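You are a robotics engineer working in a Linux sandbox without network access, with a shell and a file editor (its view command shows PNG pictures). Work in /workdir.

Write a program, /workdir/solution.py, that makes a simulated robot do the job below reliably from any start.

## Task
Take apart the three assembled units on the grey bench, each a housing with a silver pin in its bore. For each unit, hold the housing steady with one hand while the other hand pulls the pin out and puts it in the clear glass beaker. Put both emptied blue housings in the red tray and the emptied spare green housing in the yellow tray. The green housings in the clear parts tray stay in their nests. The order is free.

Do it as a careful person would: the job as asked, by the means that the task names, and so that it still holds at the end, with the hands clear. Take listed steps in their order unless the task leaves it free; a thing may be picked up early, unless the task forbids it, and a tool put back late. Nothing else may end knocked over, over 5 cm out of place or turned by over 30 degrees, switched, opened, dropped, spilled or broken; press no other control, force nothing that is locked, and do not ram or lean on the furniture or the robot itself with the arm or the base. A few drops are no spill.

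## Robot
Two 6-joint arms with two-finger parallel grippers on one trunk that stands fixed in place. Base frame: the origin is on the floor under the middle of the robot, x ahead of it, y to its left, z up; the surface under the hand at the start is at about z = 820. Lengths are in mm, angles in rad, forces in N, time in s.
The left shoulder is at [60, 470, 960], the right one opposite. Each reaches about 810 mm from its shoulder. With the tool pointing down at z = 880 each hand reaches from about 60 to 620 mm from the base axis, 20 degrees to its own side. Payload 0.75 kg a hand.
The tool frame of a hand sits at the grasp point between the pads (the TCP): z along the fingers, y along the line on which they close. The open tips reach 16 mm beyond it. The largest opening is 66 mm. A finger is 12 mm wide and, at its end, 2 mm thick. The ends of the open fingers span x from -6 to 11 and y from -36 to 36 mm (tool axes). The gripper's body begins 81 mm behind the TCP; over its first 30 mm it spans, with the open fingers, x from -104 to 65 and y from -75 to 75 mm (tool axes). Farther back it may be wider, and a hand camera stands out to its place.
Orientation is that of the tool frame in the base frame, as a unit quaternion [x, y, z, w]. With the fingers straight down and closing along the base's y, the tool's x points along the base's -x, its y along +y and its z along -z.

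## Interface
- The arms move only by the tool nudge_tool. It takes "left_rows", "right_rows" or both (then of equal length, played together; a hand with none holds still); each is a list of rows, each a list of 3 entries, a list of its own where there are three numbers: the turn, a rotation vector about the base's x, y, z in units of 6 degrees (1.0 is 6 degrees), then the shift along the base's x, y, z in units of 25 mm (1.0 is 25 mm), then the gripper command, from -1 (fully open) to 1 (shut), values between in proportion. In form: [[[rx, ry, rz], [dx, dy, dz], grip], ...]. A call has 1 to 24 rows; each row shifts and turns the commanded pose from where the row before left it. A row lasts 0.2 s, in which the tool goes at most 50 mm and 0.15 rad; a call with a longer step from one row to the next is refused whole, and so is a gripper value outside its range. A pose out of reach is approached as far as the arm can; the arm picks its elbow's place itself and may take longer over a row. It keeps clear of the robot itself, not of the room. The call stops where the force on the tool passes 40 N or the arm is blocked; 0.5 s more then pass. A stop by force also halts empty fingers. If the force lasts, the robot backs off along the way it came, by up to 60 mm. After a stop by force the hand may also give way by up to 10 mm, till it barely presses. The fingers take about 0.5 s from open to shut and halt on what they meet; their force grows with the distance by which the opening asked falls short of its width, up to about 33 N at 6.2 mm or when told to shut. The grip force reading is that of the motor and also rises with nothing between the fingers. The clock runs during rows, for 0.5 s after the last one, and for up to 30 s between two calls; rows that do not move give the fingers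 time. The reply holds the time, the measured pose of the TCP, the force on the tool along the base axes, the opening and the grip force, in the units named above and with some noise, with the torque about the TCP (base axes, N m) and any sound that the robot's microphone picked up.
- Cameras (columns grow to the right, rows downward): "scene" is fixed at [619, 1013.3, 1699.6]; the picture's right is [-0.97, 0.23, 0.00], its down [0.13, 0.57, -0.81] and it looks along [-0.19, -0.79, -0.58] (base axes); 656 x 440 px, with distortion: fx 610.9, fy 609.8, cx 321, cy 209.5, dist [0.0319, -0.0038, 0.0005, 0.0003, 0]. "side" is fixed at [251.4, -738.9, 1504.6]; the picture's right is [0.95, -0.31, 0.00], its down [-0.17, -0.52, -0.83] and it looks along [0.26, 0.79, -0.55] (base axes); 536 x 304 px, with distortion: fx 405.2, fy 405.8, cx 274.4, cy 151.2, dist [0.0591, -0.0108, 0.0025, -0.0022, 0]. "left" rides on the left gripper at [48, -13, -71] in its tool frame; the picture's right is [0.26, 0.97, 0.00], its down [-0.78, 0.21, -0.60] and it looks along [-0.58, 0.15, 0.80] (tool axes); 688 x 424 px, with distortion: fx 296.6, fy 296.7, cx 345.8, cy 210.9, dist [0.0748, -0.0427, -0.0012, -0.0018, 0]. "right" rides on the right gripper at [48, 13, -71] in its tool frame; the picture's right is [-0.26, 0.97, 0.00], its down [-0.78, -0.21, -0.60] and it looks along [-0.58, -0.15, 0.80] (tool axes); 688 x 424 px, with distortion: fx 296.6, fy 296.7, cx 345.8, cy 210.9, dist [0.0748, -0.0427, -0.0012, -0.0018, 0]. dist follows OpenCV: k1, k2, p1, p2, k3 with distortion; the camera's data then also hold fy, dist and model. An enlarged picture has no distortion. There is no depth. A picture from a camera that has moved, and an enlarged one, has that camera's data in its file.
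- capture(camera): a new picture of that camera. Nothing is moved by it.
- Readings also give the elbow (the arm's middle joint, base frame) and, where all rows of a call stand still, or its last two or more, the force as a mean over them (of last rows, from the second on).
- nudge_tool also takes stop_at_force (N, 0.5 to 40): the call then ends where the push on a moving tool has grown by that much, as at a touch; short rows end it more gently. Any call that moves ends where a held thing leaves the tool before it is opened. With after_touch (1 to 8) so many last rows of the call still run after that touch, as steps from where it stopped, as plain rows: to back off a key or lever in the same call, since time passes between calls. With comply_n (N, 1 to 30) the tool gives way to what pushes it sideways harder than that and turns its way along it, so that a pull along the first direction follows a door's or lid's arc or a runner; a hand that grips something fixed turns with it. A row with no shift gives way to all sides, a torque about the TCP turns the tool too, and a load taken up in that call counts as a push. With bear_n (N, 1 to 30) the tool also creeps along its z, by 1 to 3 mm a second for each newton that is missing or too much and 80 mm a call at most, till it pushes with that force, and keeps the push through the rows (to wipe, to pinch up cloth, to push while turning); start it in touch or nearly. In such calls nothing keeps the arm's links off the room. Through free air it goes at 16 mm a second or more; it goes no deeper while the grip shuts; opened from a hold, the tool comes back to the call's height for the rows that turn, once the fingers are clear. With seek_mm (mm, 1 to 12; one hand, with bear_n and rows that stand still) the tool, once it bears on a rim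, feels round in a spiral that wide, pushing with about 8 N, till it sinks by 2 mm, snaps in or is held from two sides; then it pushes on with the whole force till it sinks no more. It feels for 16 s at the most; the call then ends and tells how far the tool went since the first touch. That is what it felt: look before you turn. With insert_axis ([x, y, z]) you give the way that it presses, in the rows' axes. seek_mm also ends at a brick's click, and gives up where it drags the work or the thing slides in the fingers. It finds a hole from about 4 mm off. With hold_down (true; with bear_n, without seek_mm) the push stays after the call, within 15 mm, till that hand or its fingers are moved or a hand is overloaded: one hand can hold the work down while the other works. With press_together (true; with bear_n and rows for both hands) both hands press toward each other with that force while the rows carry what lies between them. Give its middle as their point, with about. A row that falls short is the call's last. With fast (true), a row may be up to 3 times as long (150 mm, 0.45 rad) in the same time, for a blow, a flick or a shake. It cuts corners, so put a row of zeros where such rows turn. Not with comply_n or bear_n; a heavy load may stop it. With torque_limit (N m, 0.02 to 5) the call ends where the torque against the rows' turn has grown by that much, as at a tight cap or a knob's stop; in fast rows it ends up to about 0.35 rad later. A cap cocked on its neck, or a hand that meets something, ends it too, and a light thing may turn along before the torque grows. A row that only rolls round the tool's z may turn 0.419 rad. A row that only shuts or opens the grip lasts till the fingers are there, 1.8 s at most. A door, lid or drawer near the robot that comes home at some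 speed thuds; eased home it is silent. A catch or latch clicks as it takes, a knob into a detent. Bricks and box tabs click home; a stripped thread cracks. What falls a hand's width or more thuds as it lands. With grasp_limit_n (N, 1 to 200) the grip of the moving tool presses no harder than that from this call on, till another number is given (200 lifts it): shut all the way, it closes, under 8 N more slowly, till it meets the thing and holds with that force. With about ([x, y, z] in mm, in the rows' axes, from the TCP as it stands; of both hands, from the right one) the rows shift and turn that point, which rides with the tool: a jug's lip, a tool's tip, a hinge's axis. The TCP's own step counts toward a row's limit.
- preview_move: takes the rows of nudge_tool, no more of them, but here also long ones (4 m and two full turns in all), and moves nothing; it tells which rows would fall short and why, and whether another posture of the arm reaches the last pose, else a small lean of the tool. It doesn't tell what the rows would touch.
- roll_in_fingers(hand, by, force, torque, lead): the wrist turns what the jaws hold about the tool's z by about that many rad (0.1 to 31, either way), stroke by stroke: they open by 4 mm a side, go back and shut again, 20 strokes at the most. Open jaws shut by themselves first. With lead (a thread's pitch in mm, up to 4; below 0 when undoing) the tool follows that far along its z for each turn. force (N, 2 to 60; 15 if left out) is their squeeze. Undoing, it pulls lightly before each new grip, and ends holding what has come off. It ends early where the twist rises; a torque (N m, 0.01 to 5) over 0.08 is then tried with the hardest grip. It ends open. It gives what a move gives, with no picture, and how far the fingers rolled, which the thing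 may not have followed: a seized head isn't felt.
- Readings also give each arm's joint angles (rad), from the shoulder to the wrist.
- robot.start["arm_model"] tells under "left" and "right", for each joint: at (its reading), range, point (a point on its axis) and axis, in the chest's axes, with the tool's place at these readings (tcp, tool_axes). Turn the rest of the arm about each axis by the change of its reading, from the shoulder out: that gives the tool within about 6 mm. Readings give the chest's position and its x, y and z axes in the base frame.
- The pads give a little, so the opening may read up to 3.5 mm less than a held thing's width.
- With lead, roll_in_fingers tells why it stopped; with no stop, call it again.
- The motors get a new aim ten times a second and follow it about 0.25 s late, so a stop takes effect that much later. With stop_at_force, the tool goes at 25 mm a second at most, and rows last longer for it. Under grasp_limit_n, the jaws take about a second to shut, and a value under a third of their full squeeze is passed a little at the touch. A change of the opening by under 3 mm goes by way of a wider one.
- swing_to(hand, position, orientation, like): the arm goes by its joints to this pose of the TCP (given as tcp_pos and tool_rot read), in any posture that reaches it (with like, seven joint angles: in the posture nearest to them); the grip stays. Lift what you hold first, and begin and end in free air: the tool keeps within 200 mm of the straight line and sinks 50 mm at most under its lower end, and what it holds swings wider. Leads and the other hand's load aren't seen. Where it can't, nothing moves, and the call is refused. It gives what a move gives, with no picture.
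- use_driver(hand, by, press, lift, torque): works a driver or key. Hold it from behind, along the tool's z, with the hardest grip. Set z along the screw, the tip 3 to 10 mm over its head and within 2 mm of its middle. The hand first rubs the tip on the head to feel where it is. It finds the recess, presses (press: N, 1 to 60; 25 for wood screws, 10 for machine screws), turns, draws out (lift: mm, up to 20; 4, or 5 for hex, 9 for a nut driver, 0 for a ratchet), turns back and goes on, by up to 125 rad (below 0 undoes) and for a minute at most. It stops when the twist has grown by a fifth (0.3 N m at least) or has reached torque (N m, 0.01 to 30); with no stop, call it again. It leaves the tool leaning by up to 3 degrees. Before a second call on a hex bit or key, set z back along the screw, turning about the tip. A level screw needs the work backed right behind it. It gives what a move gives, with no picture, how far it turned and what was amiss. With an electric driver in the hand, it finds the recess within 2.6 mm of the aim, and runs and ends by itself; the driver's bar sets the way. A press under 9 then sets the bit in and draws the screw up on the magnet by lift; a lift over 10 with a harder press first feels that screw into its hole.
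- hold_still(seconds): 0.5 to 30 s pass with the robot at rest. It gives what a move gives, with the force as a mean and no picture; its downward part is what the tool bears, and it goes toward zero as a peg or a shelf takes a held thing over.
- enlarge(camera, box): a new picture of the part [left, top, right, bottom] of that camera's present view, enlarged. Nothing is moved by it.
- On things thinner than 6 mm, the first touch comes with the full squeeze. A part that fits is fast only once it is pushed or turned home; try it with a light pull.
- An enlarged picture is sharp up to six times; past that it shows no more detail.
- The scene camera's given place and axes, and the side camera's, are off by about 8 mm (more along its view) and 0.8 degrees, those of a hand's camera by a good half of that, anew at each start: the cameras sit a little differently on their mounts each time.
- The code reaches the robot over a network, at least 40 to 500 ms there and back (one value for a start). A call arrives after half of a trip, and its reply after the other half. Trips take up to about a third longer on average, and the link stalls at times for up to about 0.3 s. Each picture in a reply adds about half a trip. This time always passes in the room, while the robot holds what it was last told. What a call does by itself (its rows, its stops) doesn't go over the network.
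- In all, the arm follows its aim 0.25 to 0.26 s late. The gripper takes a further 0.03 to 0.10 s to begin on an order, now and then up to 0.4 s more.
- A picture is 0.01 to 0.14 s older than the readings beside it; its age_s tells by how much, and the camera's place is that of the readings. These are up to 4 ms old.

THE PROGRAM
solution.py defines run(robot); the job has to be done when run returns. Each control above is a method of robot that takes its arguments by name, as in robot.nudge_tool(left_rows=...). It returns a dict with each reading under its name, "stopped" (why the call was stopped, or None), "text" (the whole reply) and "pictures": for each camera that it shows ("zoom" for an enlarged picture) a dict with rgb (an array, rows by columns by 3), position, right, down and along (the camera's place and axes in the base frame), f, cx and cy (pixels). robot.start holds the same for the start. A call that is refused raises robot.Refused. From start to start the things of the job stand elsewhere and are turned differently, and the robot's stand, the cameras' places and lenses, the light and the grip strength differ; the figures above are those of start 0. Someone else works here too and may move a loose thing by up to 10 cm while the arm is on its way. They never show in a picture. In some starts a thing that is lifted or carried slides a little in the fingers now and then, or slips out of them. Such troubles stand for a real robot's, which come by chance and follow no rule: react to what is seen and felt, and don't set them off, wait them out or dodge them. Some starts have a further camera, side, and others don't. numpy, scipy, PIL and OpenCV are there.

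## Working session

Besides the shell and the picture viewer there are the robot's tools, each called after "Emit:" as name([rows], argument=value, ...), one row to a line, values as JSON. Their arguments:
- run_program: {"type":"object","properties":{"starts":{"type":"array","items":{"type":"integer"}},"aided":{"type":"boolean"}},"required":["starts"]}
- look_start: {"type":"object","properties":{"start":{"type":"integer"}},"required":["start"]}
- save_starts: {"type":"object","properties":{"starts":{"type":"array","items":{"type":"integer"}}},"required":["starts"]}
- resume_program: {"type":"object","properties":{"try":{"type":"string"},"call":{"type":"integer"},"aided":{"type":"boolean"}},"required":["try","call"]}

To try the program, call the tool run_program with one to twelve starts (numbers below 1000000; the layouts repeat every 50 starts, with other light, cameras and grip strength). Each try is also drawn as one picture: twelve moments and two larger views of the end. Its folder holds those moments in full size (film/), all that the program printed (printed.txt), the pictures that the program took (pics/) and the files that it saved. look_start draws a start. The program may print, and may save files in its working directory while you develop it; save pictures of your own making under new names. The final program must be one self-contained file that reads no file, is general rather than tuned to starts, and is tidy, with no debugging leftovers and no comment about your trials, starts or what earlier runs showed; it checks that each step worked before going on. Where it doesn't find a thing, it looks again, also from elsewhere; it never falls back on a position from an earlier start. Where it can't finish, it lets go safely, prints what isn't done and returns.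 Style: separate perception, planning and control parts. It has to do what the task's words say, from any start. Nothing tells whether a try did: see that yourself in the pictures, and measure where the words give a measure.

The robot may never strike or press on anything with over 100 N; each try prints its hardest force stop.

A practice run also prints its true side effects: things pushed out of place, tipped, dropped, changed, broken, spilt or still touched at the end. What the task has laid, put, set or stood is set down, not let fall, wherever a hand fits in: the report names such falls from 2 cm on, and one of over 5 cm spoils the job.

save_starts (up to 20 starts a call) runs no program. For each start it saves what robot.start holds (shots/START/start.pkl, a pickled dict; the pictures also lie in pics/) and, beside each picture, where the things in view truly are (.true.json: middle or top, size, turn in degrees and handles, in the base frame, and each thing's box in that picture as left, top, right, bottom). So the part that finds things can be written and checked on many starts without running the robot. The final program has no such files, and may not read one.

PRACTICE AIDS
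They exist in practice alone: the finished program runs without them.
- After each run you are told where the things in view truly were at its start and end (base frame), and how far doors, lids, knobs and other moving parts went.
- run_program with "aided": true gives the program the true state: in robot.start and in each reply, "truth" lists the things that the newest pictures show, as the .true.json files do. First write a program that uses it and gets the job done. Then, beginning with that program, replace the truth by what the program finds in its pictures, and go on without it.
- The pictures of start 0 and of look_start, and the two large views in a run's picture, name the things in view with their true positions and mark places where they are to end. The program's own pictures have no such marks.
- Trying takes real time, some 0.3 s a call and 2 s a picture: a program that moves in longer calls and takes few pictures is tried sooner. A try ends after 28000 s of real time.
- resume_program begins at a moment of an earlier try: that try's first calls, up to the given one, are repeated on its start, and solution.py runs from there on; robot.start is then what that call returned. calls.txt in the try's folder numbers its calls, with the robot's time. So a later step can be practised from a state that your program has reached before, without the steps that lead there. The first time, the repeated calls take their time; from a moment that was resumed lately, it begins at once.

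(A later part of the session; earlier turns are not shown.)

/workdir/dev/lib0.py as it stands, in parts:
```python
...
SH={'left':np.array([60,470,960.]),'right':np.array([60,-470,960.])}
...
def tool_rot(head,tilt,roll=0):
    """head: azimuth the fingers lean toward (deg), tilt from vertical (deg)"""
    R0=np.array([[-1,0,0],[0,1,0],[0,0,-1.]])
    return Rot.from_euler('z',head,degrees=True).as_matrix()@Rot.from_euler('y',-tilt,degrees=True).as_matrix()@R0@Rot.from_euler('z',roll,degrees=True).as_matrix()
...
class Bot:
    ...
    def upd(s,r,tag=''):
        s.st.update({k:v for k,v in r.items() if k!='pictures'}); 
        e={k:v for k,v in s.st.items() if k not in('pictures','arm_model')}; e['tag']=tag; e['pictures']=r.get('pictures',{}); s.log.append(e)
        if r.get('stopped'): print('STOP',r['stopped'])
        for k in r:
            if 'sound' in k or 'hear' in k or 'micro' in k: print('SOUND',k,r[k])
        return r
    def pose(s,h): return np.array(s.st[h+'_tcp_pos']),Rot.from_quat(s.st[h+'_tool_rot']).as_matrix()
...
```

```bash
cd /workdir; python3 - <<'EOF'
import pickle
S=pickle.load(open('shots/12/start.pkl','rb'))
import pprint; pprint.pprint(S['arm_model'],width=200,compact=True)
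print([k for k in S])
print(S['text'][:1500])
S=pickle.load(open('shots/5/start.pkl','rb'))
pprint.pprint(S['arm_model']['left'],width=200,compact=True)
EOF
cat > dev/e6.py <<'EOF'
def run(robot):
    b=Bot(robot); rec=[]
    cmd={h:list(b.pose(h)) for h in SH}
    def rel(h,dp,rv=(0,0,0),tag='',**kw):
        b.rel(h,dp,rv,**kw); cmd[h]=[cmd[h][0]+dp,Rot.from_rotvec(rv).as_matrix()@cmd[h][1]]
        rec.append((h,tag,cmd[h][0].copy(),cmd[h][1].copy(),*b.pose(h),np.array(b.st[h+'_joint angles']),np.array(b.st[h+'_wrist_force']),np.array(b.st[h+'_ft_torque']),b.st['time']))
    def go(h,P,R,tag=''): rel(h,np.array(P,float)-cmd[h][0],Rot.from_matrix(R@cmd[h][1].T).as_rotvec(),tag)
    try:
        go('right',[200,-380,1080],tool_rot(0,0))
        for h,P,R in (('left',[360,-100,1000],tool_rot(-62,44)),('left',[360,110,1000],tool_rot(-85,44)),('left',[520,50,1020],tool_rot(-42,10))):
            go(h,P,R,'go'); u=np.array(P)-SH[h]; u[2]=0; u/=np.linalg.norm(u); v=np.cross([0,0,1],u)
            for name,d in (('z',np.array([0,0,1.])),('r',u),('l',v)):
                for s in [1]*6+[-1]*9+[1]*3: rel(h,d*8*s,tag=name)
            for name,d in (('rv',v),('rz',R[:,2])):
                for s in [1]*3+[-1]*5+[1]*2: rel(h,np.zeros(3),d*s*0.025,tag=name)
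            b.upd(robot.hold_still(seconds=3)); rel(h,np.zeros(3),tag='wait')
        go('left',[200,380,1080],tool_rot(0,0))
        for h,P,R in (('right',[360,-170,960],tool_rot(90,46)),('right',[560,-20,1020],tool_rot(42,25))):
            go(h,P,R,'go'); u=np.array(P)-SH[h]; u[2]=0; u/=np.linalg.norm(u); v=np.cross([0,0,1],u)
            for name,d in (('z',np.array([0,0,1.])),('r',u),('l',v)):
                for s in [1]*6+[-1]*9+[1]*3: rel(h,d*8*s,tag=name)
    finally: pickle.dump(rec,open('rec.pkl','wb'))
EOF
cat dev/lib0.py dev/e6.py > solution.py
```

```text
{'left': {'at': [1.0554, 0.32044, 0.0, 0.9999, 0.00087, 1.83242, 1.05453],
          'axis': [[0.0, 0.0, -1.0], [0.8701, 0.4928, 0.0], [0.0, 0.0, 0.0], [0.8701, 0.4928, 0.0], [-0.4774, 0.843, -0.2479], [0.8702, 0.4926, -0.0008], [0.0062, -0.0093, 0.9999]],
          'point': [[60.0, 470.0, -48.0], [60.0, 470.0, 0.0], [60.0, 470.0, 0.0], [134.4, 338.6, 266.0], [229.9, 170.0, 315.6], [277.7, 85.7, 340.3], [277.0, 86.7, 235.6]],
          'range': [[-3.05433, 3.05433], [-1.81514, 1.22173], [0.0, 0.0], [0.03491, 3.10669], [-3.05433, 3.05433], [-1.8326, 2.19911], [-3.05433, 3.05433]],
          'slides': [False, False, False, False, False, False, False],
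          'tcp': [276.5, 87.6, 140.6],
          'tool_axes': [[-1.0, 0.0004, 0.0054], [0.0005, 1.0, 0.0093], [-0.0054, 0.0093, -0.9999]]},
 'right': {'at': [1.04249, 0.16249, 0.0, 1.2247, 0.0014, 1.7647, 1.04109],
           'axis': [[0.0, 0.0, 1.0], [-0.8636, 0.5041, 0.0], [0.0, 0.0, 0.0], [-0.8636, 0.5041, 0.0], [0.4957, 0.8491, 0.1826], [-0.8638, 0.5039, 0.0014], [-0.0064, -0.0082, -0.9999]],
           'point': [[60.0, -470.0, -48.1], [60.0, -470.0, 0.0], [60.0, -470.0, 0.0], [114.1, -377.4, 286.4], [213.2, -207.5, 322.9], [262.8, -122.6, 341.2], [262.1, -123.5, 236.5]],
           'range': [[-3.05433, 3.05433], [-1.81514, 1.22173], [0.0, 0.0], [0.03491, 3.10669], [-3.05433, 3.05433], [-1.8326, 2.19911], [-3.05433, 3.05433]],
           'slides': [False, False, False, False, False, False, False],
           'tcp': [261.6, -124.3, 141.5],
           'tool_axes': [[-1.0, -0.0007, 0.0056], [-0.0007, 1.0, -0.0082], [-0.0056, -0.0082, -1.0]]}}
['stopped', 'text', 'time', 'left_tcp_pos', 'left_tool_rot', 'left_wrist_force', 'left_ft_torque', 'left_grip_width', 'left_gripper_force', 'left_joint angles', 'left_elbow', 'right_tcp_pos', 'right_tool_rot', 'right_wrist_force', 'right_ft_torque', 'right_grip_width', 'right_gripper_force', 'right_joint angles', 'right_elbow', 'chest position', 'chest axes', 'pictures', 'arm_model']
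time: 0.0
left_tcp_pos: [276.5, 87.6, 1100.6]
left_tool_rot: [0.0, 1.0, 0.004, -0.003]
left_wrist_force: [0.2, -1.2, 0.6]
left_ft_torque: [0.03, 0.02, -0.02]
left_grip_width: 66.0
left_gripper_force: 0.0
left_joint angles: [1.056, 0.321, 0.0, 1.0, 0.0, 1.833, 1.054]
left_elbow: [131.3, 337.5, 1224.3]
right_tcp_pos: [261.6, -124.4, 1101.6]
right_tool_rot: [0.0, 1.0, -0.004, -0.003]
right_wrist_force: [0.6, 0.1, 1.0]
right_ft_torque: [0.04, 0.05, -0.01]
right_grip_width: 65.9
right_gripper_force: 0.1
right_joint angles: [1.042, 0.162, 0.0, 1.225, 0.002, 1.765, 1.042]
right_elbow: [115.1, -377.2, 1246.5]
chest position: [-0.0, 0.0, 960.0]
chest axes: [[1.0, 0.0, 0.0], [0.0, 1.0, 0.0], [0.0, 0.0, 1.0]]
{'at': [1.0732, 0.48415, 0.0, 0.73932, 0.00262, 1.93156, 1.07181],
 'axis': [[0.0, 0.0, -1.0], [0.8787, 0.4773, 0.0], [0.0, 0.0, 0.0], [0.8787, 0.4773, 0.0], [-0.4488, 0.8263, -0.3404], [0.8792, 0.4765, -0.0024], [0.0085, -0.0106, 0.9999]],
 'point': [[60.0, 470.0, -48.1], [60.0, 470.0, 0.0], [60.0, 470.0, 0.0], [151.8, 301.0, 237.8], [241.6, 135.7, 305.9], [286.4, 53.1, 339.9], [285.6, 54.2, 235.2]],
 'range': [[-3.05433, 3.05433], [-1.81514, 1.22173], [0.0, 0.0], [0.03491, 3.10669], [-3.05433, 3.05433], [-1.8326, 2.19911], [-3.05433, 3.05433]],
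 'slides': [False, False, False, False, False, False, False],
 'tcp': [284.8, 55.2, 140.2],
 'tool_axes': [[-1.0, 0.0015, 0.0077], [0.0016, 0.9999, 0.0106], [-0.0077, 0.0106, -0.9999]]}
```

Emit:
run_program(starts=[12,5])

```text
start 12: the program ran to its end; ended at 317 s after 343 calls; force stops 0; side effects: none; picture: runs/009_start12/film.png
truly, at the start (base frame, mm): bearing housing middle [360.0, -150.0, 831.0], turned -90.0 degrees; aluminium pin middle [360.0, -150.0, 848.0], turned -90.0 degrees; lab beaker middle [491.0, -45.0, 867.0], turned -174.0 degrees; bearing housing middle [360.0, -20.0, 831.0], turned -90.0 degrees; aluminium pin middle [360.0, -20.0, 848.0], turned -90.0 degrees; spare bearing housing middle [360.0, 110.0, 830.0], turned -90.0 degrees; short aluminium pin middle [360.0, 110.0, 844.0], turned -90.0 degrees; reject tray middle [583.0, -185.0, 837.0], turned 75.0 degrees; hold tray middle [515.0, 175.0, 837.0], turned 6.0 degrees; inspect button middle [555.0, 312.0, 880.0], slid to -0.0 (shut 0.0, open 4.0); laptop power plug middle [540.0, -347.0, 865.0], turned 90.0 degrees
truly, at the end (base frame, mm): bearing housing middle [360.0, -150.0, 831.0], turned -90.0 degrees; aluminium pin middle [360.0, -150.0, 848.0], turned -90.0 degrees; lab beaker middle [491.0, -45.0, 867.0], turned -174.0 degrees; bearing housing middle [360.0, -20.0, 831.0], turned -90.0 degrees; aluminium pin middle [360.0, -20.0, 848.0], turned -90.0 degrees; spare bearing housing middle [360.0, 110.0, 830.0], turned -90.0 degrees; short aluminium pin middle [360.0, 110.0, 844.0], turned -90.0 degrees; reject tray middle [583.0, -185.0, 837.0], turned 75.0 degrees; hold tray middle [515.0, 175.0, 837.0], turned 6.0 degrees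; bearing housing middle [772.0, 19.0, 897.0], turned -90.0 degrees; laptop power plug middle [540.0, -347.0, 865.0], turned 90.0 degrees; bearing housing middle [772.0, 99.0, 897.0], turned -90.0 degrees; bearing housing middle [772.0, 179.0, 897.0], turned -91.0 degrees; bearing housing middle [871.0, 19.0, 897.0], turned -90.0 degrees; inspect button middle [555.0, 312.0, 880.0], slid to -0.0 (shut 0.0, open 4.0); camera data plug middle [540.0, -433.0, 877.0], turned 90.0 degrees
truly, parts that move: inspect button slides from 0 (shut) to 4 (open) mm: -0 at the start, -0 to -0 on the way, -0 at the end; recipe dial turns from -45 (shut) to 45 (open) degrees: -45 at the start, -45 to -45 on the way, -45 at the end; beacon switch turns from 0 (shut) to 90 (open) degrees: 90 at the start, 90 to 90 on the way, 90 at the end; camera switch turns from 0 (shut) to 90 (open) degrees: 90 at the start, 90 to 90 on the way, 90 at the end

start 5: the program ran to its end; ended at 323 s after 343 calls; force stops 0; side effects: none; picture: runs/009_start5/film.png
truly, at the start (base frame, mm): bearing housing middle [410.0, -200.0, 831.0], turned -90.0 degrees; aluminium pin middle [410.0, -200.0, 848.0], turned -90.0 degrees; lab beaker middle [555.0, -60.0, 867.0], turned -72.0 degrees; bearing housing middle [410.0, -70.0, 831.0], turned -90.0 degrees; aluminium pin middle [410.0, -70.0, 848.0], turned -90.0 degrees; spare bearing housing middle [410.0, 60.0, 830.0], turned -90.0 degrees; short aluminium pin middle [410.0, 60.0, 844.0], turned -90.0 degrees; reject tray middle [622.0, -239.0, 837.0], turned -156.0 degrees; hold tray middle [633.0, 156.0, 837.0], turned 95.0 degrees; laptop power plug middle [590.0, -397.0, 865.0], turned 90.0 degrees; inspect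 button middle [605.0, 262.0, 880.0], slid to -0.0 (shut 0.0, open 4.0)
truly, at the end (base frame, mm): bearing housing middle [410.0, -200.0, 831.0], turned -90.0 degrees; aluminium pin middle [410.0, -200.0, 848.0], turned -90.0 degrees; lab beaker middle [555.0, -60.0, 867.0], turned -72.0 degrees; bearing housing middle [410.0, -70.0, 831.0], turned -90.0 degrees; aluminium pin middle [410.0, -70.0, 848.0], turned -90.0 degrees; spare bearing housing middle [410.0, 60.0, 830.0], turned -90.0 degrees; short aluminium pin middle [410.0, 60.0, 844.0], turned -90.0 degrees; reject tray middle [622.0, -239.0, 837.0], turned -156.0 degrees; hold tray middle [633.0, 156.0, 837.0], turned 95.0 degrees; bearing housing middle [822.0, -31.0, 897.0], turned -90.0 degrees; bearing housing middle [822.0, 49.0, 897.0], turned -90.0 degrees; inspect button middle [605.0, 262.0, 880.0], slid to -0.0 (shut 0.0, open 4.0); laptop power plug middle [590.0, -397.0, 865.0], turned 90.0 degrees; bearing housing middle [822.0, 129.0, 897.0], turned -91.0 degrees; recipe dial middle [605.0, 317.0, 880.0], turned to -45.0 degrees (shut -45.0, open 45.0); bearing housing middle [921.0, -31.0, 897.0], turned -90.0 degrees
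truly, parts that move: inspect button slides from 0 (shut) to 4 (open) mm: -0 at the start, -0 to -0 on the way, -0 at the end; recipe dial turns from -45 (shut) to 45 (open) degrees: -45 at the start, -45 to -45 on the way, -45 at the end; beacon switch turns from 0 (shut) to 90 (open) degrees: 90 at the start, 90 to 90 on the way, 90 at the end; camera switch turns from 0 (shut) to 90 (open) degrees: 90 at the start, 90 to 90 on the way, 90 at the end
```

```bash
cd /workdir; cat > dev/kin.py <<'EOF'
import numpy as np
from scipy.spatial.transform import Rotation as Rot
def Rz(a): c,s=np.cos(a),np.sin(a); return np.array([[c,-s,0],[s,c,0],[0,0,1.]])
def Ry(a): c,s=np.cos(a),np.sin(a); return np.array([[c,0,s],[0,1,0],[-s,0,c]])
L1=np.hypot(300,60); A1=np.arctan2(60,300); L2=300; L3=200
def fk(h,q):
    s=1 if h=='right' else -1; S=np.array([60,-470*s,960.])
    B=Rz(s*q[0]); e=S+B@Ry(q[1]+A1)[:,2]*L1; F=B@Ry(q[1]+q[2]); w=e+F[:,2]*L2
    R=F@Rz(s*q[3])@Ry(q[4])@Rz(s*q[5]); return w+R[:,2]*L3,R
def ik(h,p,R,near):
    s=1 if h=='right' else -1; S=np.array([60,-470*s,960.]); w=p-R[:,2]*L3-S; d=np.linalg.norm(w)
    a=np.arctan2(w[1],w[0]); el=np.arctan2(np.hypot(*w[:2]),w[2])
    up=el-np.arccos((L1**2+d*d-L2**2)/(2*L1*d)); bend=np.arccos((d*d-L1**2-L2**2)/(2*L1*L2))
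    M=(Rz(a)@Ry(up+bend)).T@R; out=[]
    for sg in (1,-1):
        q4=np.arctan2(sg*M[1,2],sg*M[0,2]); q5=sg*np.arccos(M[2,2]); q6=np.arctan2(sg*M[2,1],-sg*M[2,0])
        out.append(np.array([s*a,up-A1,bend+A1,s*q4,q5,s*q6]))
    return min(out,key=lambda q:np.abs(q-near).sum())
EOF
python3 - <<'EOF'
import sys; sys.path.insert(0,'dev')
from kin import *
import pickle
np.set_printoptions(precision=1,suppress=True,linewidth=220)
rec=pickle.load(open('runs/009_start12/rec.pkl','rb'))
print('fk err',np.abs([fk(r[0],r[6][[0,1,3,4,5,6]])[0]-r[4] for r in rec]).max(0))
for r in rec[:78]:
    h,tag,cp,cR,p,R,q,F,Tq,t=r; q=q[[0,1,3,4,5,6]]; qc=ik(h,cp,cR,q)
    print(h[0],f'{tag:4s}','lag',cp-p,'  q',(q*1000).round(),'  dq',((qc-q)*1000).round(),'F',F)
EOF
```

```text
fk err [1.1 1.  1.5]
r      lag [ 0.7 -4.4 -4.5]   q [ 586. -634. 2046.    9. 1723.  586.]   dq [-15.  -4.  18.  -9.  -8. -15.] F [6.5 5.2 5.9]
l go   lag [ 4.4 -5.5  2.5]   q [1084.  536. 1183.   19.  675.  -12.]   dq [  3.  14. -27. -25.  -8.  21.] F [-8.9 16.1 -2.1]
l z    lag [ 3.3 -3.8  2.7]   q [1084.  538. 1155.   23.  693.  -14.]   dq [  3.   8. -19. -29.  -2.  22.] F [-9.1 15.1 -3.9]
l z    lag [ 3.2 -2.9  3.5]   q [1084.  538. 1129.   23.  721.  -14.]   dq [  3.   5. -14. -29.  -5.  22.] F [-8.1 17.  -3.8]
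l z    lag [ 2.8 -2.2  3.2]   q [1084.  538. 1101.   23.  749.  -12.]   dq [  3.   2.  -9. -29.  -8.  20.] F [-9.3 16.3 -4.7]
l z    lag [ 2.5 -1.8  2.7]   q [1084.  538. 1073.   21.  777.  -12.]   dq [  3.   1.  -5. -26. -10.  20.] F [-9.2 17.9 -5.2]
l z    lag [ 2.1 -1.6  2.2]   q [1084.  538. 1045.   21.  803.  -12.]   dq [  3.  -0.  -2. -26. -10.  20.] F [-9.3 17.6 -6.3]
l z    lag [ 2.1 -1.6  3.5]   q [1084.  538. 1023.   21.  827.  -12.]   dq [  3.  -0.  -7. -26.  -8.  19.] F [-9.7 17.1 -6.1]
l z    lag [ 1.9 -1.2 -1.8]   q [1084.  539. 1031.   21.  813.  -12.]   dq [  3.  -1.  12. -26. -20.  20.] F [ 2.6 -6.4  6.1]
l z    lag [ 1.8 -0.8 -2.4]   q [1084.  539. 1058.   21.  785.  -12.]   dq [  3.  -0.  10. -26. -18.  20.] F [ 1.6 -4.1  5.7]
l z    lag [ 0.3 -2.5 -0.6]   q [1080.  539. 1089.   24.  754.  -17.]   dq [  7.   1.   3. -30. -13.  25.] F [ 1.2 -5.4  5.5]
l z    lag [ 0.3 -2.  -2.8]   q [1080.  539. 1110.   26.  731.  -17.]   dq [  7.   4.   5. -32. -15.  25.] F [ 1.7 -3.3  5.4]
l z    lag [ 0.2 -1.9 -5.2]   q [1080.  541. 1126.   26.  710.  -19.]   dq [  7.   5.  10. -32. -19.  27.] F [ 2.  -1.5  6.1]
l z    lag [ 0.1 -2.  -5.5]   q [1080.  545. 1148.   26.  684.  -19.]   dq [  7.   5.   8. -32. -17.  28.] F [ 1.  -1.4  5.6]
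l z    lag [ 0.3 -1.7 -5. ]   q [1080.  550. 1169.   26.  658.  -17.]   dq [  7.   5.   6. -32. -14.  26.] F [ 2.1 -1.4  6.1]
l z    lag [ 1.  -1.9 -4.1]   q [1082.  553. 1192.   26.  634.  -17.]   dq [  5.   7.   1. -32. -14.  26.] F [ 1.5 -1.3  6.6]
l z    lag [ 1.  -1.6 -3.6]   q [1082.  560. 1208.   26.  611.  -17.]   dq [  5.   6.   2. -33. -14.  26.] F [ 1.7 -2.2  5.9]
l z    lag [ 2.  -3.4  6.7]   q [1082.  560. 1208.   26.  623.  -17.]   dq [  5.  -0. -15. -32.  -3.  26.] F [-7.6 14.7 -3.5]
l z    lag [ 1.9 -3.7 11. ]   q [1082.  560. 1194.   26.  646.  -17.]   dq [  5.  -5. -19. -32.  -2.  26.] F [-5.4 12.3 -5. ]
l z    lag [ 2.  -3.1 13.6]   q [1082.  560. 1173.   26.  670.  -17.]   dq [  5. -10. -17. -32.  -3.  26.] F [-4.9  9.2 -6.9]
l r    lag [ 2.  -3.4  0. ]   q [1082.  572. 1115.   24.  695.  -16.]   dq [  5.  10. -14. -30.  -5.  24.] F [-10.2  20.1  -4.4]
l r    lag [ 1.4 -2.4  0.3]   q [1082.  611. 1047.   23.  723.  -14.]   dq [  5.   5.  -5. -29.  -8.  22.] F [-10.9  19.9  -4.3]
l r    lag [ 1.6 -1.8  1.3]   q [1082.  649.  984.   21.  749.  -12.]   dq [  5.   3.  -5. -26.  -7.  20.] F [-11.3  21.1  -3.9]
l r    lag [ 2.4 -2.9  1.1]   q [1084.  682.  927.   21.  777.  -10.]   dq [  3.   9. -16. -26.  -5.  18.] F [-10.2  22.2  -4.8]
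l r    lag [ 2.5 -3.1  2. ]   q [1084.  723.  857.   21.  806.  -10.]   dq [  3.   9. -22. -26.  -0.  17.] F [-12.5  23.6  -5.6]
l r    lag [ 2.3 -2.3  0.4]   q [1084.  771.  763.   19.  850.  -10.]   dq [  3.   8. -13. -24.  -5.  17.] F [-12.8  25.1  -6.6]
l r    lag [ 0.9  0.5 25.1]   q [1084.  773.  824.   21.  822.  -10.]   dq [  3. -41.  11. -26. -16.  17.] F [ 14.1 -26.8   2.8]
l r    lag [ 0.7  0.8 27.3]   q [1084.  735.  901.   21.  787.  -10.]   dq [  3. -44.  10. -26. -15.  18.] F [ 13.3 -26.6   2.2]
l r    lag [ 0.9 -0.  26.2]   q [1084.  693.  972.   21.  757.  -12.]   dq [  3. -41.   7. -26. -15.  20.] F [ 12.7 -25.6   2.1]
l r    lag [ 0.2  1.1 26.3]   q [1084.  663. 1028.   21.  731.  -12.]   dq [  3. -47.  14. -27. -16.  20.] F [ 12.4 -24.4   1.9]
l r    lag [ 0.6  0.3 24.7]   q [1082.  623. 1093.   23.  707.  -12.]   dq [  5. -41.   8. -29. -17.  20.] F [ 13.4 -23.    2.2]
l r    lag [ 0.7 -0.1 24.7]   q [1082.  588. 1154.   23.  679.  -14.]   dq [  5. -38.   2. -29. -12.  23.] F [ 11.2 -21.4   1.3]
l r    lag [ 0.5  0.3 23.8]   q [1082.  559. 1203.   23.  660.  -14.]   dq [  5. -40.   6. -29. -14.  23.] F [ 10.9 -21.7   0.8]
l r    lag [ 1.  -0.4 22. ]   q [1082.  524. 1255.   24.  641.  -17.]   dq [  6. -35.   4. -30. -15.  26.] F [ 10.3 -20.8   0. ]
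l r    lag [ 1.2 -0.8 20.5]   q [1082.  492. 1304.   26.  623.  -19.]   dq [  6. -32.   3. -33. -16.  28.] F [ 10.1 -20.2   1. ]
l r    lag [ 2.2 -3.7  8.1]   q [1082.  490. 1274.   28.  630.  -21.]   dq [  6.  -1. -15. -34.  -4.  30.] F [-6.5 10.9 -3.4]
l r    lag [ 2.4 -4.2  0. ]   q [1082.  508. 1225.   26.  651.  -19.]   dq [  5.  11. -16. -32.  -5.  28.] F [-9.6 17.2 -3.6]
l r    lag [ 2.5 -4.2  0.8]   q [1082.  538. 1176.   26.  668.  -19.]   dq [  5.  12. -20. -32.  -1.  28.] F [-11.   17.2  -3.7]
l l    lag [ 2.3 -3.2  0.5]   q [1066.  543. 1168.   42.  674.  -42.]   dq [  6.   7. -12. -30.  -6.  25.] F [-11.3  18.3  -4. ]
l l    lag [ 1.5 -2.6  0.9]   q [1049.  546. 1161.   61.  677.  -70.]   dq [  7.   5.  -6. -32.  -9.  28.] F [-12.3  17.   -4.1]
l l    lag [ 2.  -2.3  0.9]   q [1035.  548. 1159.   75.  679.  -93.]   dq [  5.   4.  -6. -28.  -9.  26.] F [-11.8  16.9  -4.8]
l l    lag [ 2.2 -2.1  0.9]   q [1019.  552. 1155.   93.  681. -115.]   dq [  5.   2.  -5. -28.  -9.  23.] F [-10.6  16.6  -3. ]
l l    lag [ 2.5 -1.7  0.8]   q [1005.  553. 1152.  108.  684. -140.]   dq [  3.   3.  -6. -26.  -9.  23.] F [-10.7  15.8  -3.8]
l l    lag [ 2.8 -1.8  0.6]   q [ 990.  555. 1147.  126.  688. -164.]   dq [  3.   4.  -6. -27. -10.  22.] F [-11.5  16.8  -3.4]
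l l    lag [-0.9 -3.2  0.9]   q [ 998.  555. 1147.  117.  688. -148.]   dq [ 10.   1.  -1. -35. -13.  31.] F [-9.7 16.4 -3.5]
l l    lag [-0.6 -2.6  0.8]   q [1016.  555. 1147.   99.  688. -122.]   dq [  8.  -1.   3. -34. -16.  30.] F [ 5.  -3.5  5.5]
l l    lag [ 0.1 -1.9  1.2]   q [1031.  555. 1147.   80.  686.  -96.]   dq [  9.  -3.   6. -33. -16.  29.] F [-1.1  4.1  1.7]
l l    lag [-0.1 -1.4  1.2]   q [1049.  555. 1147.   63.  686.  -70.]   dq [  7.  -4.   8. -34. -18.  28.] F [ 3.3 -2.9  3.3]
l l    lag [-0.3 -1.5  1.8]   q [1063.  555. 1148.   45.  684.  -45.]   dq [  9.  -5.   8. -33. -16.  28.] F [ 4.5 -5.5  4.8]
l l    lag [-0.1 -2.1  3.4]   q [1079.  555. 1152.   28.  682.  -21.]   dq [  8.  -5.   4. -34. -15.  30.] F [ 4.5 -8.   4.1]
l l    lag [ 0.  -2.   3.6]   q [1096.  555. 1152.   10.  682.    3.]   dq [  7.  -5.   4. -34. -14.  31.] F [0.  0.3 1.8]
l l    lag [-0.7 -2.4  3.5]   q [1110.  555. 1152.   -7.  682.   28.]   dq [  9.  -4.   3. -34. -13.  31.] F [-0.9  6.3  0.8]
l l    lag [ 0.1 -2.5  3.3]   q [1127.  555. 1152.  -26.  682.   56.]   dq [  8.  -3.   0. -33. -11.  28.] F [-5.9 13.6 -2.1]
l l    lag [ 2.3 -0.8  3.3]   q [1117.  555. 1152.  -14.  682.   37.]   dq [  2.  -4.   3. -27. -13.  22.] F [-5.4  8.7  0. ]
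l l    lag [ 1.9 -0.7  3.5]   q [1100.  557. 1152.    3.  682.   10.]   dq [  3.  -7.   4. -27. -14.  24.] F [-4.   4.9  2.3]
l l    lag [ 1.7 -0.7  3.5]   q [1084.  557. 1152.   23.  682.  -16.]   dq [  3.  -7.   4. -29. -15.  25.] F [-4.4  6.4  0.4]
l rv   lag [ 2.2 -2.1  1.5]   q [1084.  560. 1131.   23.  717.  -14.]   dq [  3.   3.  -8. -29.  -4.  22.] F [-10.7  18.9  -4.1]
l rv   lag [ 2.2 -2.4  1.2]   q [1082.  569. 1107.   23.  752.  -14.]   dq [  5.   8. -19. -28.   7.  22.] F [-11.1  18.1  -3.6]
l rv   lag [ 2.  -2.5  0.8]   q [1082.  586. 1063.   24.  808.  -14.]   dq [  5.   6. -12. -29.  -2.  21.] F [-11.6  18.4  -5. ]
l rv   lag [ 0.7 -0.3  4.8]   q [1082.  586. 1082.   23.  771.  -14.]   dq [  5.  -9.   6. -28. -12.  22.] F [ 3.9 -8.8  4.7]
l rv   lag [ 0.3 -0.3 12.4]   q [1082.  586. 1112.   24.  733.  -16.]   dq [  5. -23.  11. -30. -20.  24.] F [  7.4 -13.9   4.8]
l rv   lag [ 1.1 -0.2 21.4]   q [1082.  586. 1147.   30.  688.  -28.]   dq [  5. -36.   9. -36. -21.  37.] F [ 10.1 -20.5   0.9]
l rv   lag [ 0.8  0.4 23.5]   q [1082.  578. 1180.   35.  641.  -35.]   dq [  5. -40.   8. -41. -19.  44.] F [ 10.2 -23.1   0.4]
l rv   lag [ 0.4 -0.7 24.1]   q [1082.  565. 1215.   30.  593.  -24.]   dq [  5. -38.   4. -37. -15.  34.] F [ 11.6 -20.8   0. ]
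l rv   lag [ 1.3 -1.9 22. ]   q [1082.  564. 1201.   28.  623.  -24.]   dq [  5. -26. -13. -34.  -1.  33.] F [-2.1  2.4 -6.3]
l rv   lag [ 1.3 -1.6 12.9]   q [1082.  564. 1166.   30.  670.  -23.]   dq [  5. -14. -10. -36.  -3.  32.] F [-4.8  9.5 -6. ]
l rz   lag [ 2.  -2.3 12.6]   q [1082.  564. 1162.   31.  681.  -45.]   dq [  5. -14.  -6. -37. -14.  29.] F [-0.8 -0.7 -1.2]
l rz   lag [ 1.8 -1.9 12.1]   q [1082.  564. 1162.   31.  677.  -68.]   dq [  5. -14.  -6. -37. -10.  27.] F [-1.   1.9 -1.8]
l rz   lag [ 1.5 -2.  11.9]   q [1080.  564. 1161.   31.  677.  -99.]   dq [  7. -14.  -5. -37. -10.  33.] F [-1.2  2.1 -2.1]
l rz   lag [ 1.6 -1.9 11.8]   q [1080.  564. 1161.   31.  677.  -82.]   dq [  7. -14.  -5. -37. -10.  41.] F [ 4.6 -8.7  1.7]
l rz   lag [ 1.7 -1.8 11.7]   q [1080.  564. 1161.   33.  677.  -63.]   dq [  7. -14.  -5. -39. -10.  47.] F [-2.3  2.5 -1.9]
l rz   lag [ 1.2 -2.  11.5]   q [1080.  564. 1161.   30.  677.  -28.]   dq [  7. -14.  -5. -36. -10.  37.] F [ 6.5 -9.8  3. ]
l rz   lag [ 1.1 -2.1 11.5]   q [1080.  564. 1161.   28.  677.   -7.]   dq [  7. -14.  -5. -34. -10.  41.] F [ 2.9 -8.9  1.6]
l rz   lag [ 1.2 -2.  11.5]   q [1080.  564. 1162.   30.  677.   19.]   dq [  7. -14.  -6. -36. -10.  40.] F [ 4.5 -7.9  1.3]
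l rz   lag [ 1.2 -1.8 11.5]   q [1080.  564. 1162.   30.  675.   -2.]   dq [  7. -14.  -6. -36.  -8.  36.] F [ 4.5 -8.6  1. ]
l rz   lag [ 1.5 -2.3 11.9]   q [1080.  564. 1162.   30.  679.  -23.]   dq [  7. -14.  -6. -36. -12.  32.] F [-4.6  7.5 -4.7]
l wait lag [ 1.3 -2.2 10.8]   q [1080.  562. 1159.   30.  681.  -23.]   dq [  7. -12.  -3. -36. -14.  32.] F [-2.9  5.4 -3.1]
l go   lag [2.  1.4 9.8]   q [  656.   112.  1854.   801.   819. -1286.]   dq [  0. -30.  11.  -1. -26.  -4.] F [11.2 -9.5 -1. ]
```

```bash
cd /workdir; python3 - <<'EOF'
import sys; sys.path.insert(0,'dev')
from kin import *
import pickle
np.set_printoptions(precision=1,suppress=True,linewidth=220)
for st in (12,5):
  rec=pickle.load(open(f'runs/009_start{st}/rec.pkl','rb'))
  G=[];
  for r in rec:
    if r[1]=='go': G.append([])
    G[-1].append(r)
  for g in G:
    if len(g)<10: continue
    Q=np.array([r[6][[0,1,3,4,5,6]] for r in g]); D=np.array([ik(r[0],r[2],r[3],q)-q for r,q in zip(g,Q)])*1000; dQ=np.diff(Q,axis=0)*1000; D=D[1:]
    p,R=fk(g[0][0],Q[0]); S=np.array([60,470*(1 if g[0][0]=='left' else -1)]); w=p-R[:,2]*200
    e=L1*np.sin(Q[0][1]+A1)
    print(st,g[0][0],Q[0].round(2).tolist(),'elbow r',round(e),'wrist r',round(np.linalg.norm(w[:2]-S)),'tcp r',round(np.linalg.norm(p[:2]-S)))
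    print('     ',' | '.join(f'{D[dQ[:,j]>7,j].mean():.0f}±{D[dQ[:,j]>7,j].std():.0f} {D[dQ[:,j]<-7,j].mean():.0f}±{D[dQ[:,j]<-7,j].std():.0f} w={D[dQ[:,j]>7,j].mean()-D[dQ[:,j]<-7,j].mean():.0f}' for j in range(6)))
EOF
```

```text
Traceback (most recent call last):
  File "<stdin>", line 10, in <module>
IndexError: list index out of range
```

```bash
cd /workdir; cat > dev/fr.py <<'EOF'
import sys; sys.path.insert(0,'dev')
from kin import *
import pickle,warnings; warnings.simplefilter('ignore')
np.set_printoptions(precision=1,suppress=True,linewidth=220)
for st in (12,5):
  rec=pickle.load(open(f'runs/009_start{st}/rec.pkl','rb'))
  G=[[]];
  for r in rec:
    if r[1] in('go',''): G.append([])
    G[-1].append(r)
  for g in G:
    if len(g)<10: continue
    Q=np.array([r[6][[0,1,3,4,5,6]] for r in g]); D=np.array([ik(r[0],r[2],r[3],q)-q for r,q in zip(g,Q)])*1000; dQ=np.diff(Q,axis=0)*1000; D=D[1:]
    p,R=fk(g[0][0],Q[0]); S=np.array([60,470*(1 if g[0][0]=='left' else -1)]); w=p-R[:,2]*200
    e=L1*np.sin(Q[0][1]+A1)
    print(st,g[0][0],Q[0].round(2).tolist(),'elbow r',round(e),'wrist r',round(np.linalg.norm(w[:2]-S)),'tcp r',round(np.linalg.norm(p[:2]-S)))
    print('     ',' | '.join(f'{D[dQ[:,j]>7,j].mean():.0f}±{D[dQ[:,j]>7,j].std():.0f} {D[dQ[:,j]<-7,j].mean():.0f}±{D[dQ[:,j]<-7,j].std():.0f} w={D[dQ[:,j]>7,j].mean()-D[dQ[:,j]<-7,j].mean():.0f}' for j in range(6)))
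EOF
python3 dev/fr.py
```

```text
12 left [1.08, 0.54, 1.18, 0.02, 0.68, -0.01] elbow r 205 wrist r 502 tcp r 637
      8±1 4±1 w=4 | 8±3 -40±4 w=47 | 7±4 -13±5 w=20 | -28±2 -34±1 w=6 | -4±4 -16±3 w=11 | 34±6 28±6 w=5
12 left [0.66, 0.11, 1.85, 0.8, 0.82, -1.29] elbow r 93 wrist r 370 tcp r 469
      13±2 8±2 w=5 | 4±2 -33±2 w=37 | 21±2 5±3 w=15 | -0±5 -8±5 w=8 | -35±3 -46±2 w=11 | 3±4 -4±5 w=7
12 left [0.72, 0.87, 0.34, 0.08, 1.68, -0.1] elbow r 269 wrist r 550 tcp r 599
      18±5 13±6 w=5 | nan±nan nan±nan w=nan | nan±nan nan±nan w=nan | nan±nan nan±nan w=nan | nan±nan nan±nan w=nan | nan±nan nan±nan w=nan
12 right [0.47, 0.07, 2.04, 0.97, 0.91, -1.68] elbow r 80 wrist r 337 tcp r 419
      12±3 5±2 w=7 | 1±2 -31±3 w=32 | 20±2 5±2 w=16 | 14±4 5±4 w=9 | -31±3 -39±2 w=8 | -6±3 -15±3 w=9
12 right [0.7, 0.94, 0.28, 0.09, 1.46, -0.1] elbow r 278 wrist r 560 tcp r 649
      24±5 19±5 w=5 | nan±nan nan±nan w=nan | nan±nan nan±nan w=nan | nan±nan nan±nan w=nan | nan±nan nan±nan w=nan | nan±nan nan±nan w=nan
5 left [1.08, 0.53, 1.16, 0.02, 0.68, -0.02] elbow r 204 wrist r 502 tcp r 640
      10±1 4±1 w=6 | 15±3 -29±2 w=43 | -2±6 -22±5 w=20 | -33±4 -38±1 w=5 | 0±3 -13±5 w=13 | 37±3 30±5 w=6
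5 left [0.64, 0.1, 1.85, 0.8, 0.83, -1.29] elbow r 90 wrist r 368 tcp r 467
      16±1 10±2 w=6 | 7±2 -26±2 w=32 | 18±2 1±3 w=17 | -1±6 -10±4 w=9 | -40±2 -50±1 w=9 | 5±4 -3±5 w=8
5 left [0.73, 0.9, 0.29, 0.07, 1.72, -0.08] elbow r 273 wrist r 552 tcp r 597
      15±5 11±5 w=4 | nan±nan nan±nan w=nan | nan±nan nan±nan w=nan | nan±nan nan±nan w=nan | nan±nan nan±nan w=nan | nan±nan nan±nan w=nan
5 right [0.47, 0.07, 2.05, 0.99, 0.89, -1.7] elbow r 81 wrist r 337 tcp r 421
      12±1 6±1 w=6 | 3±2 -31±3 w=34 | 13±2 -1±4 w=14 | 5±4 -3±3 w=9 | -26±1 -35±2 w=9 | 6±3 -2±2 w=9
5 right [0.71, 0.91, 0.34, 0.08, 1.43, -0.1] elbow r 274 wrist r 559 tcp r 648
      18±5 15±6 w=4 | nan±nan nan±nan w=nan | nan±nan nan±nan w=nan | nan±nan nan±nan w=nan | nan±nan nan±nan w=nan | nan±nan nan±nan w=nan
```

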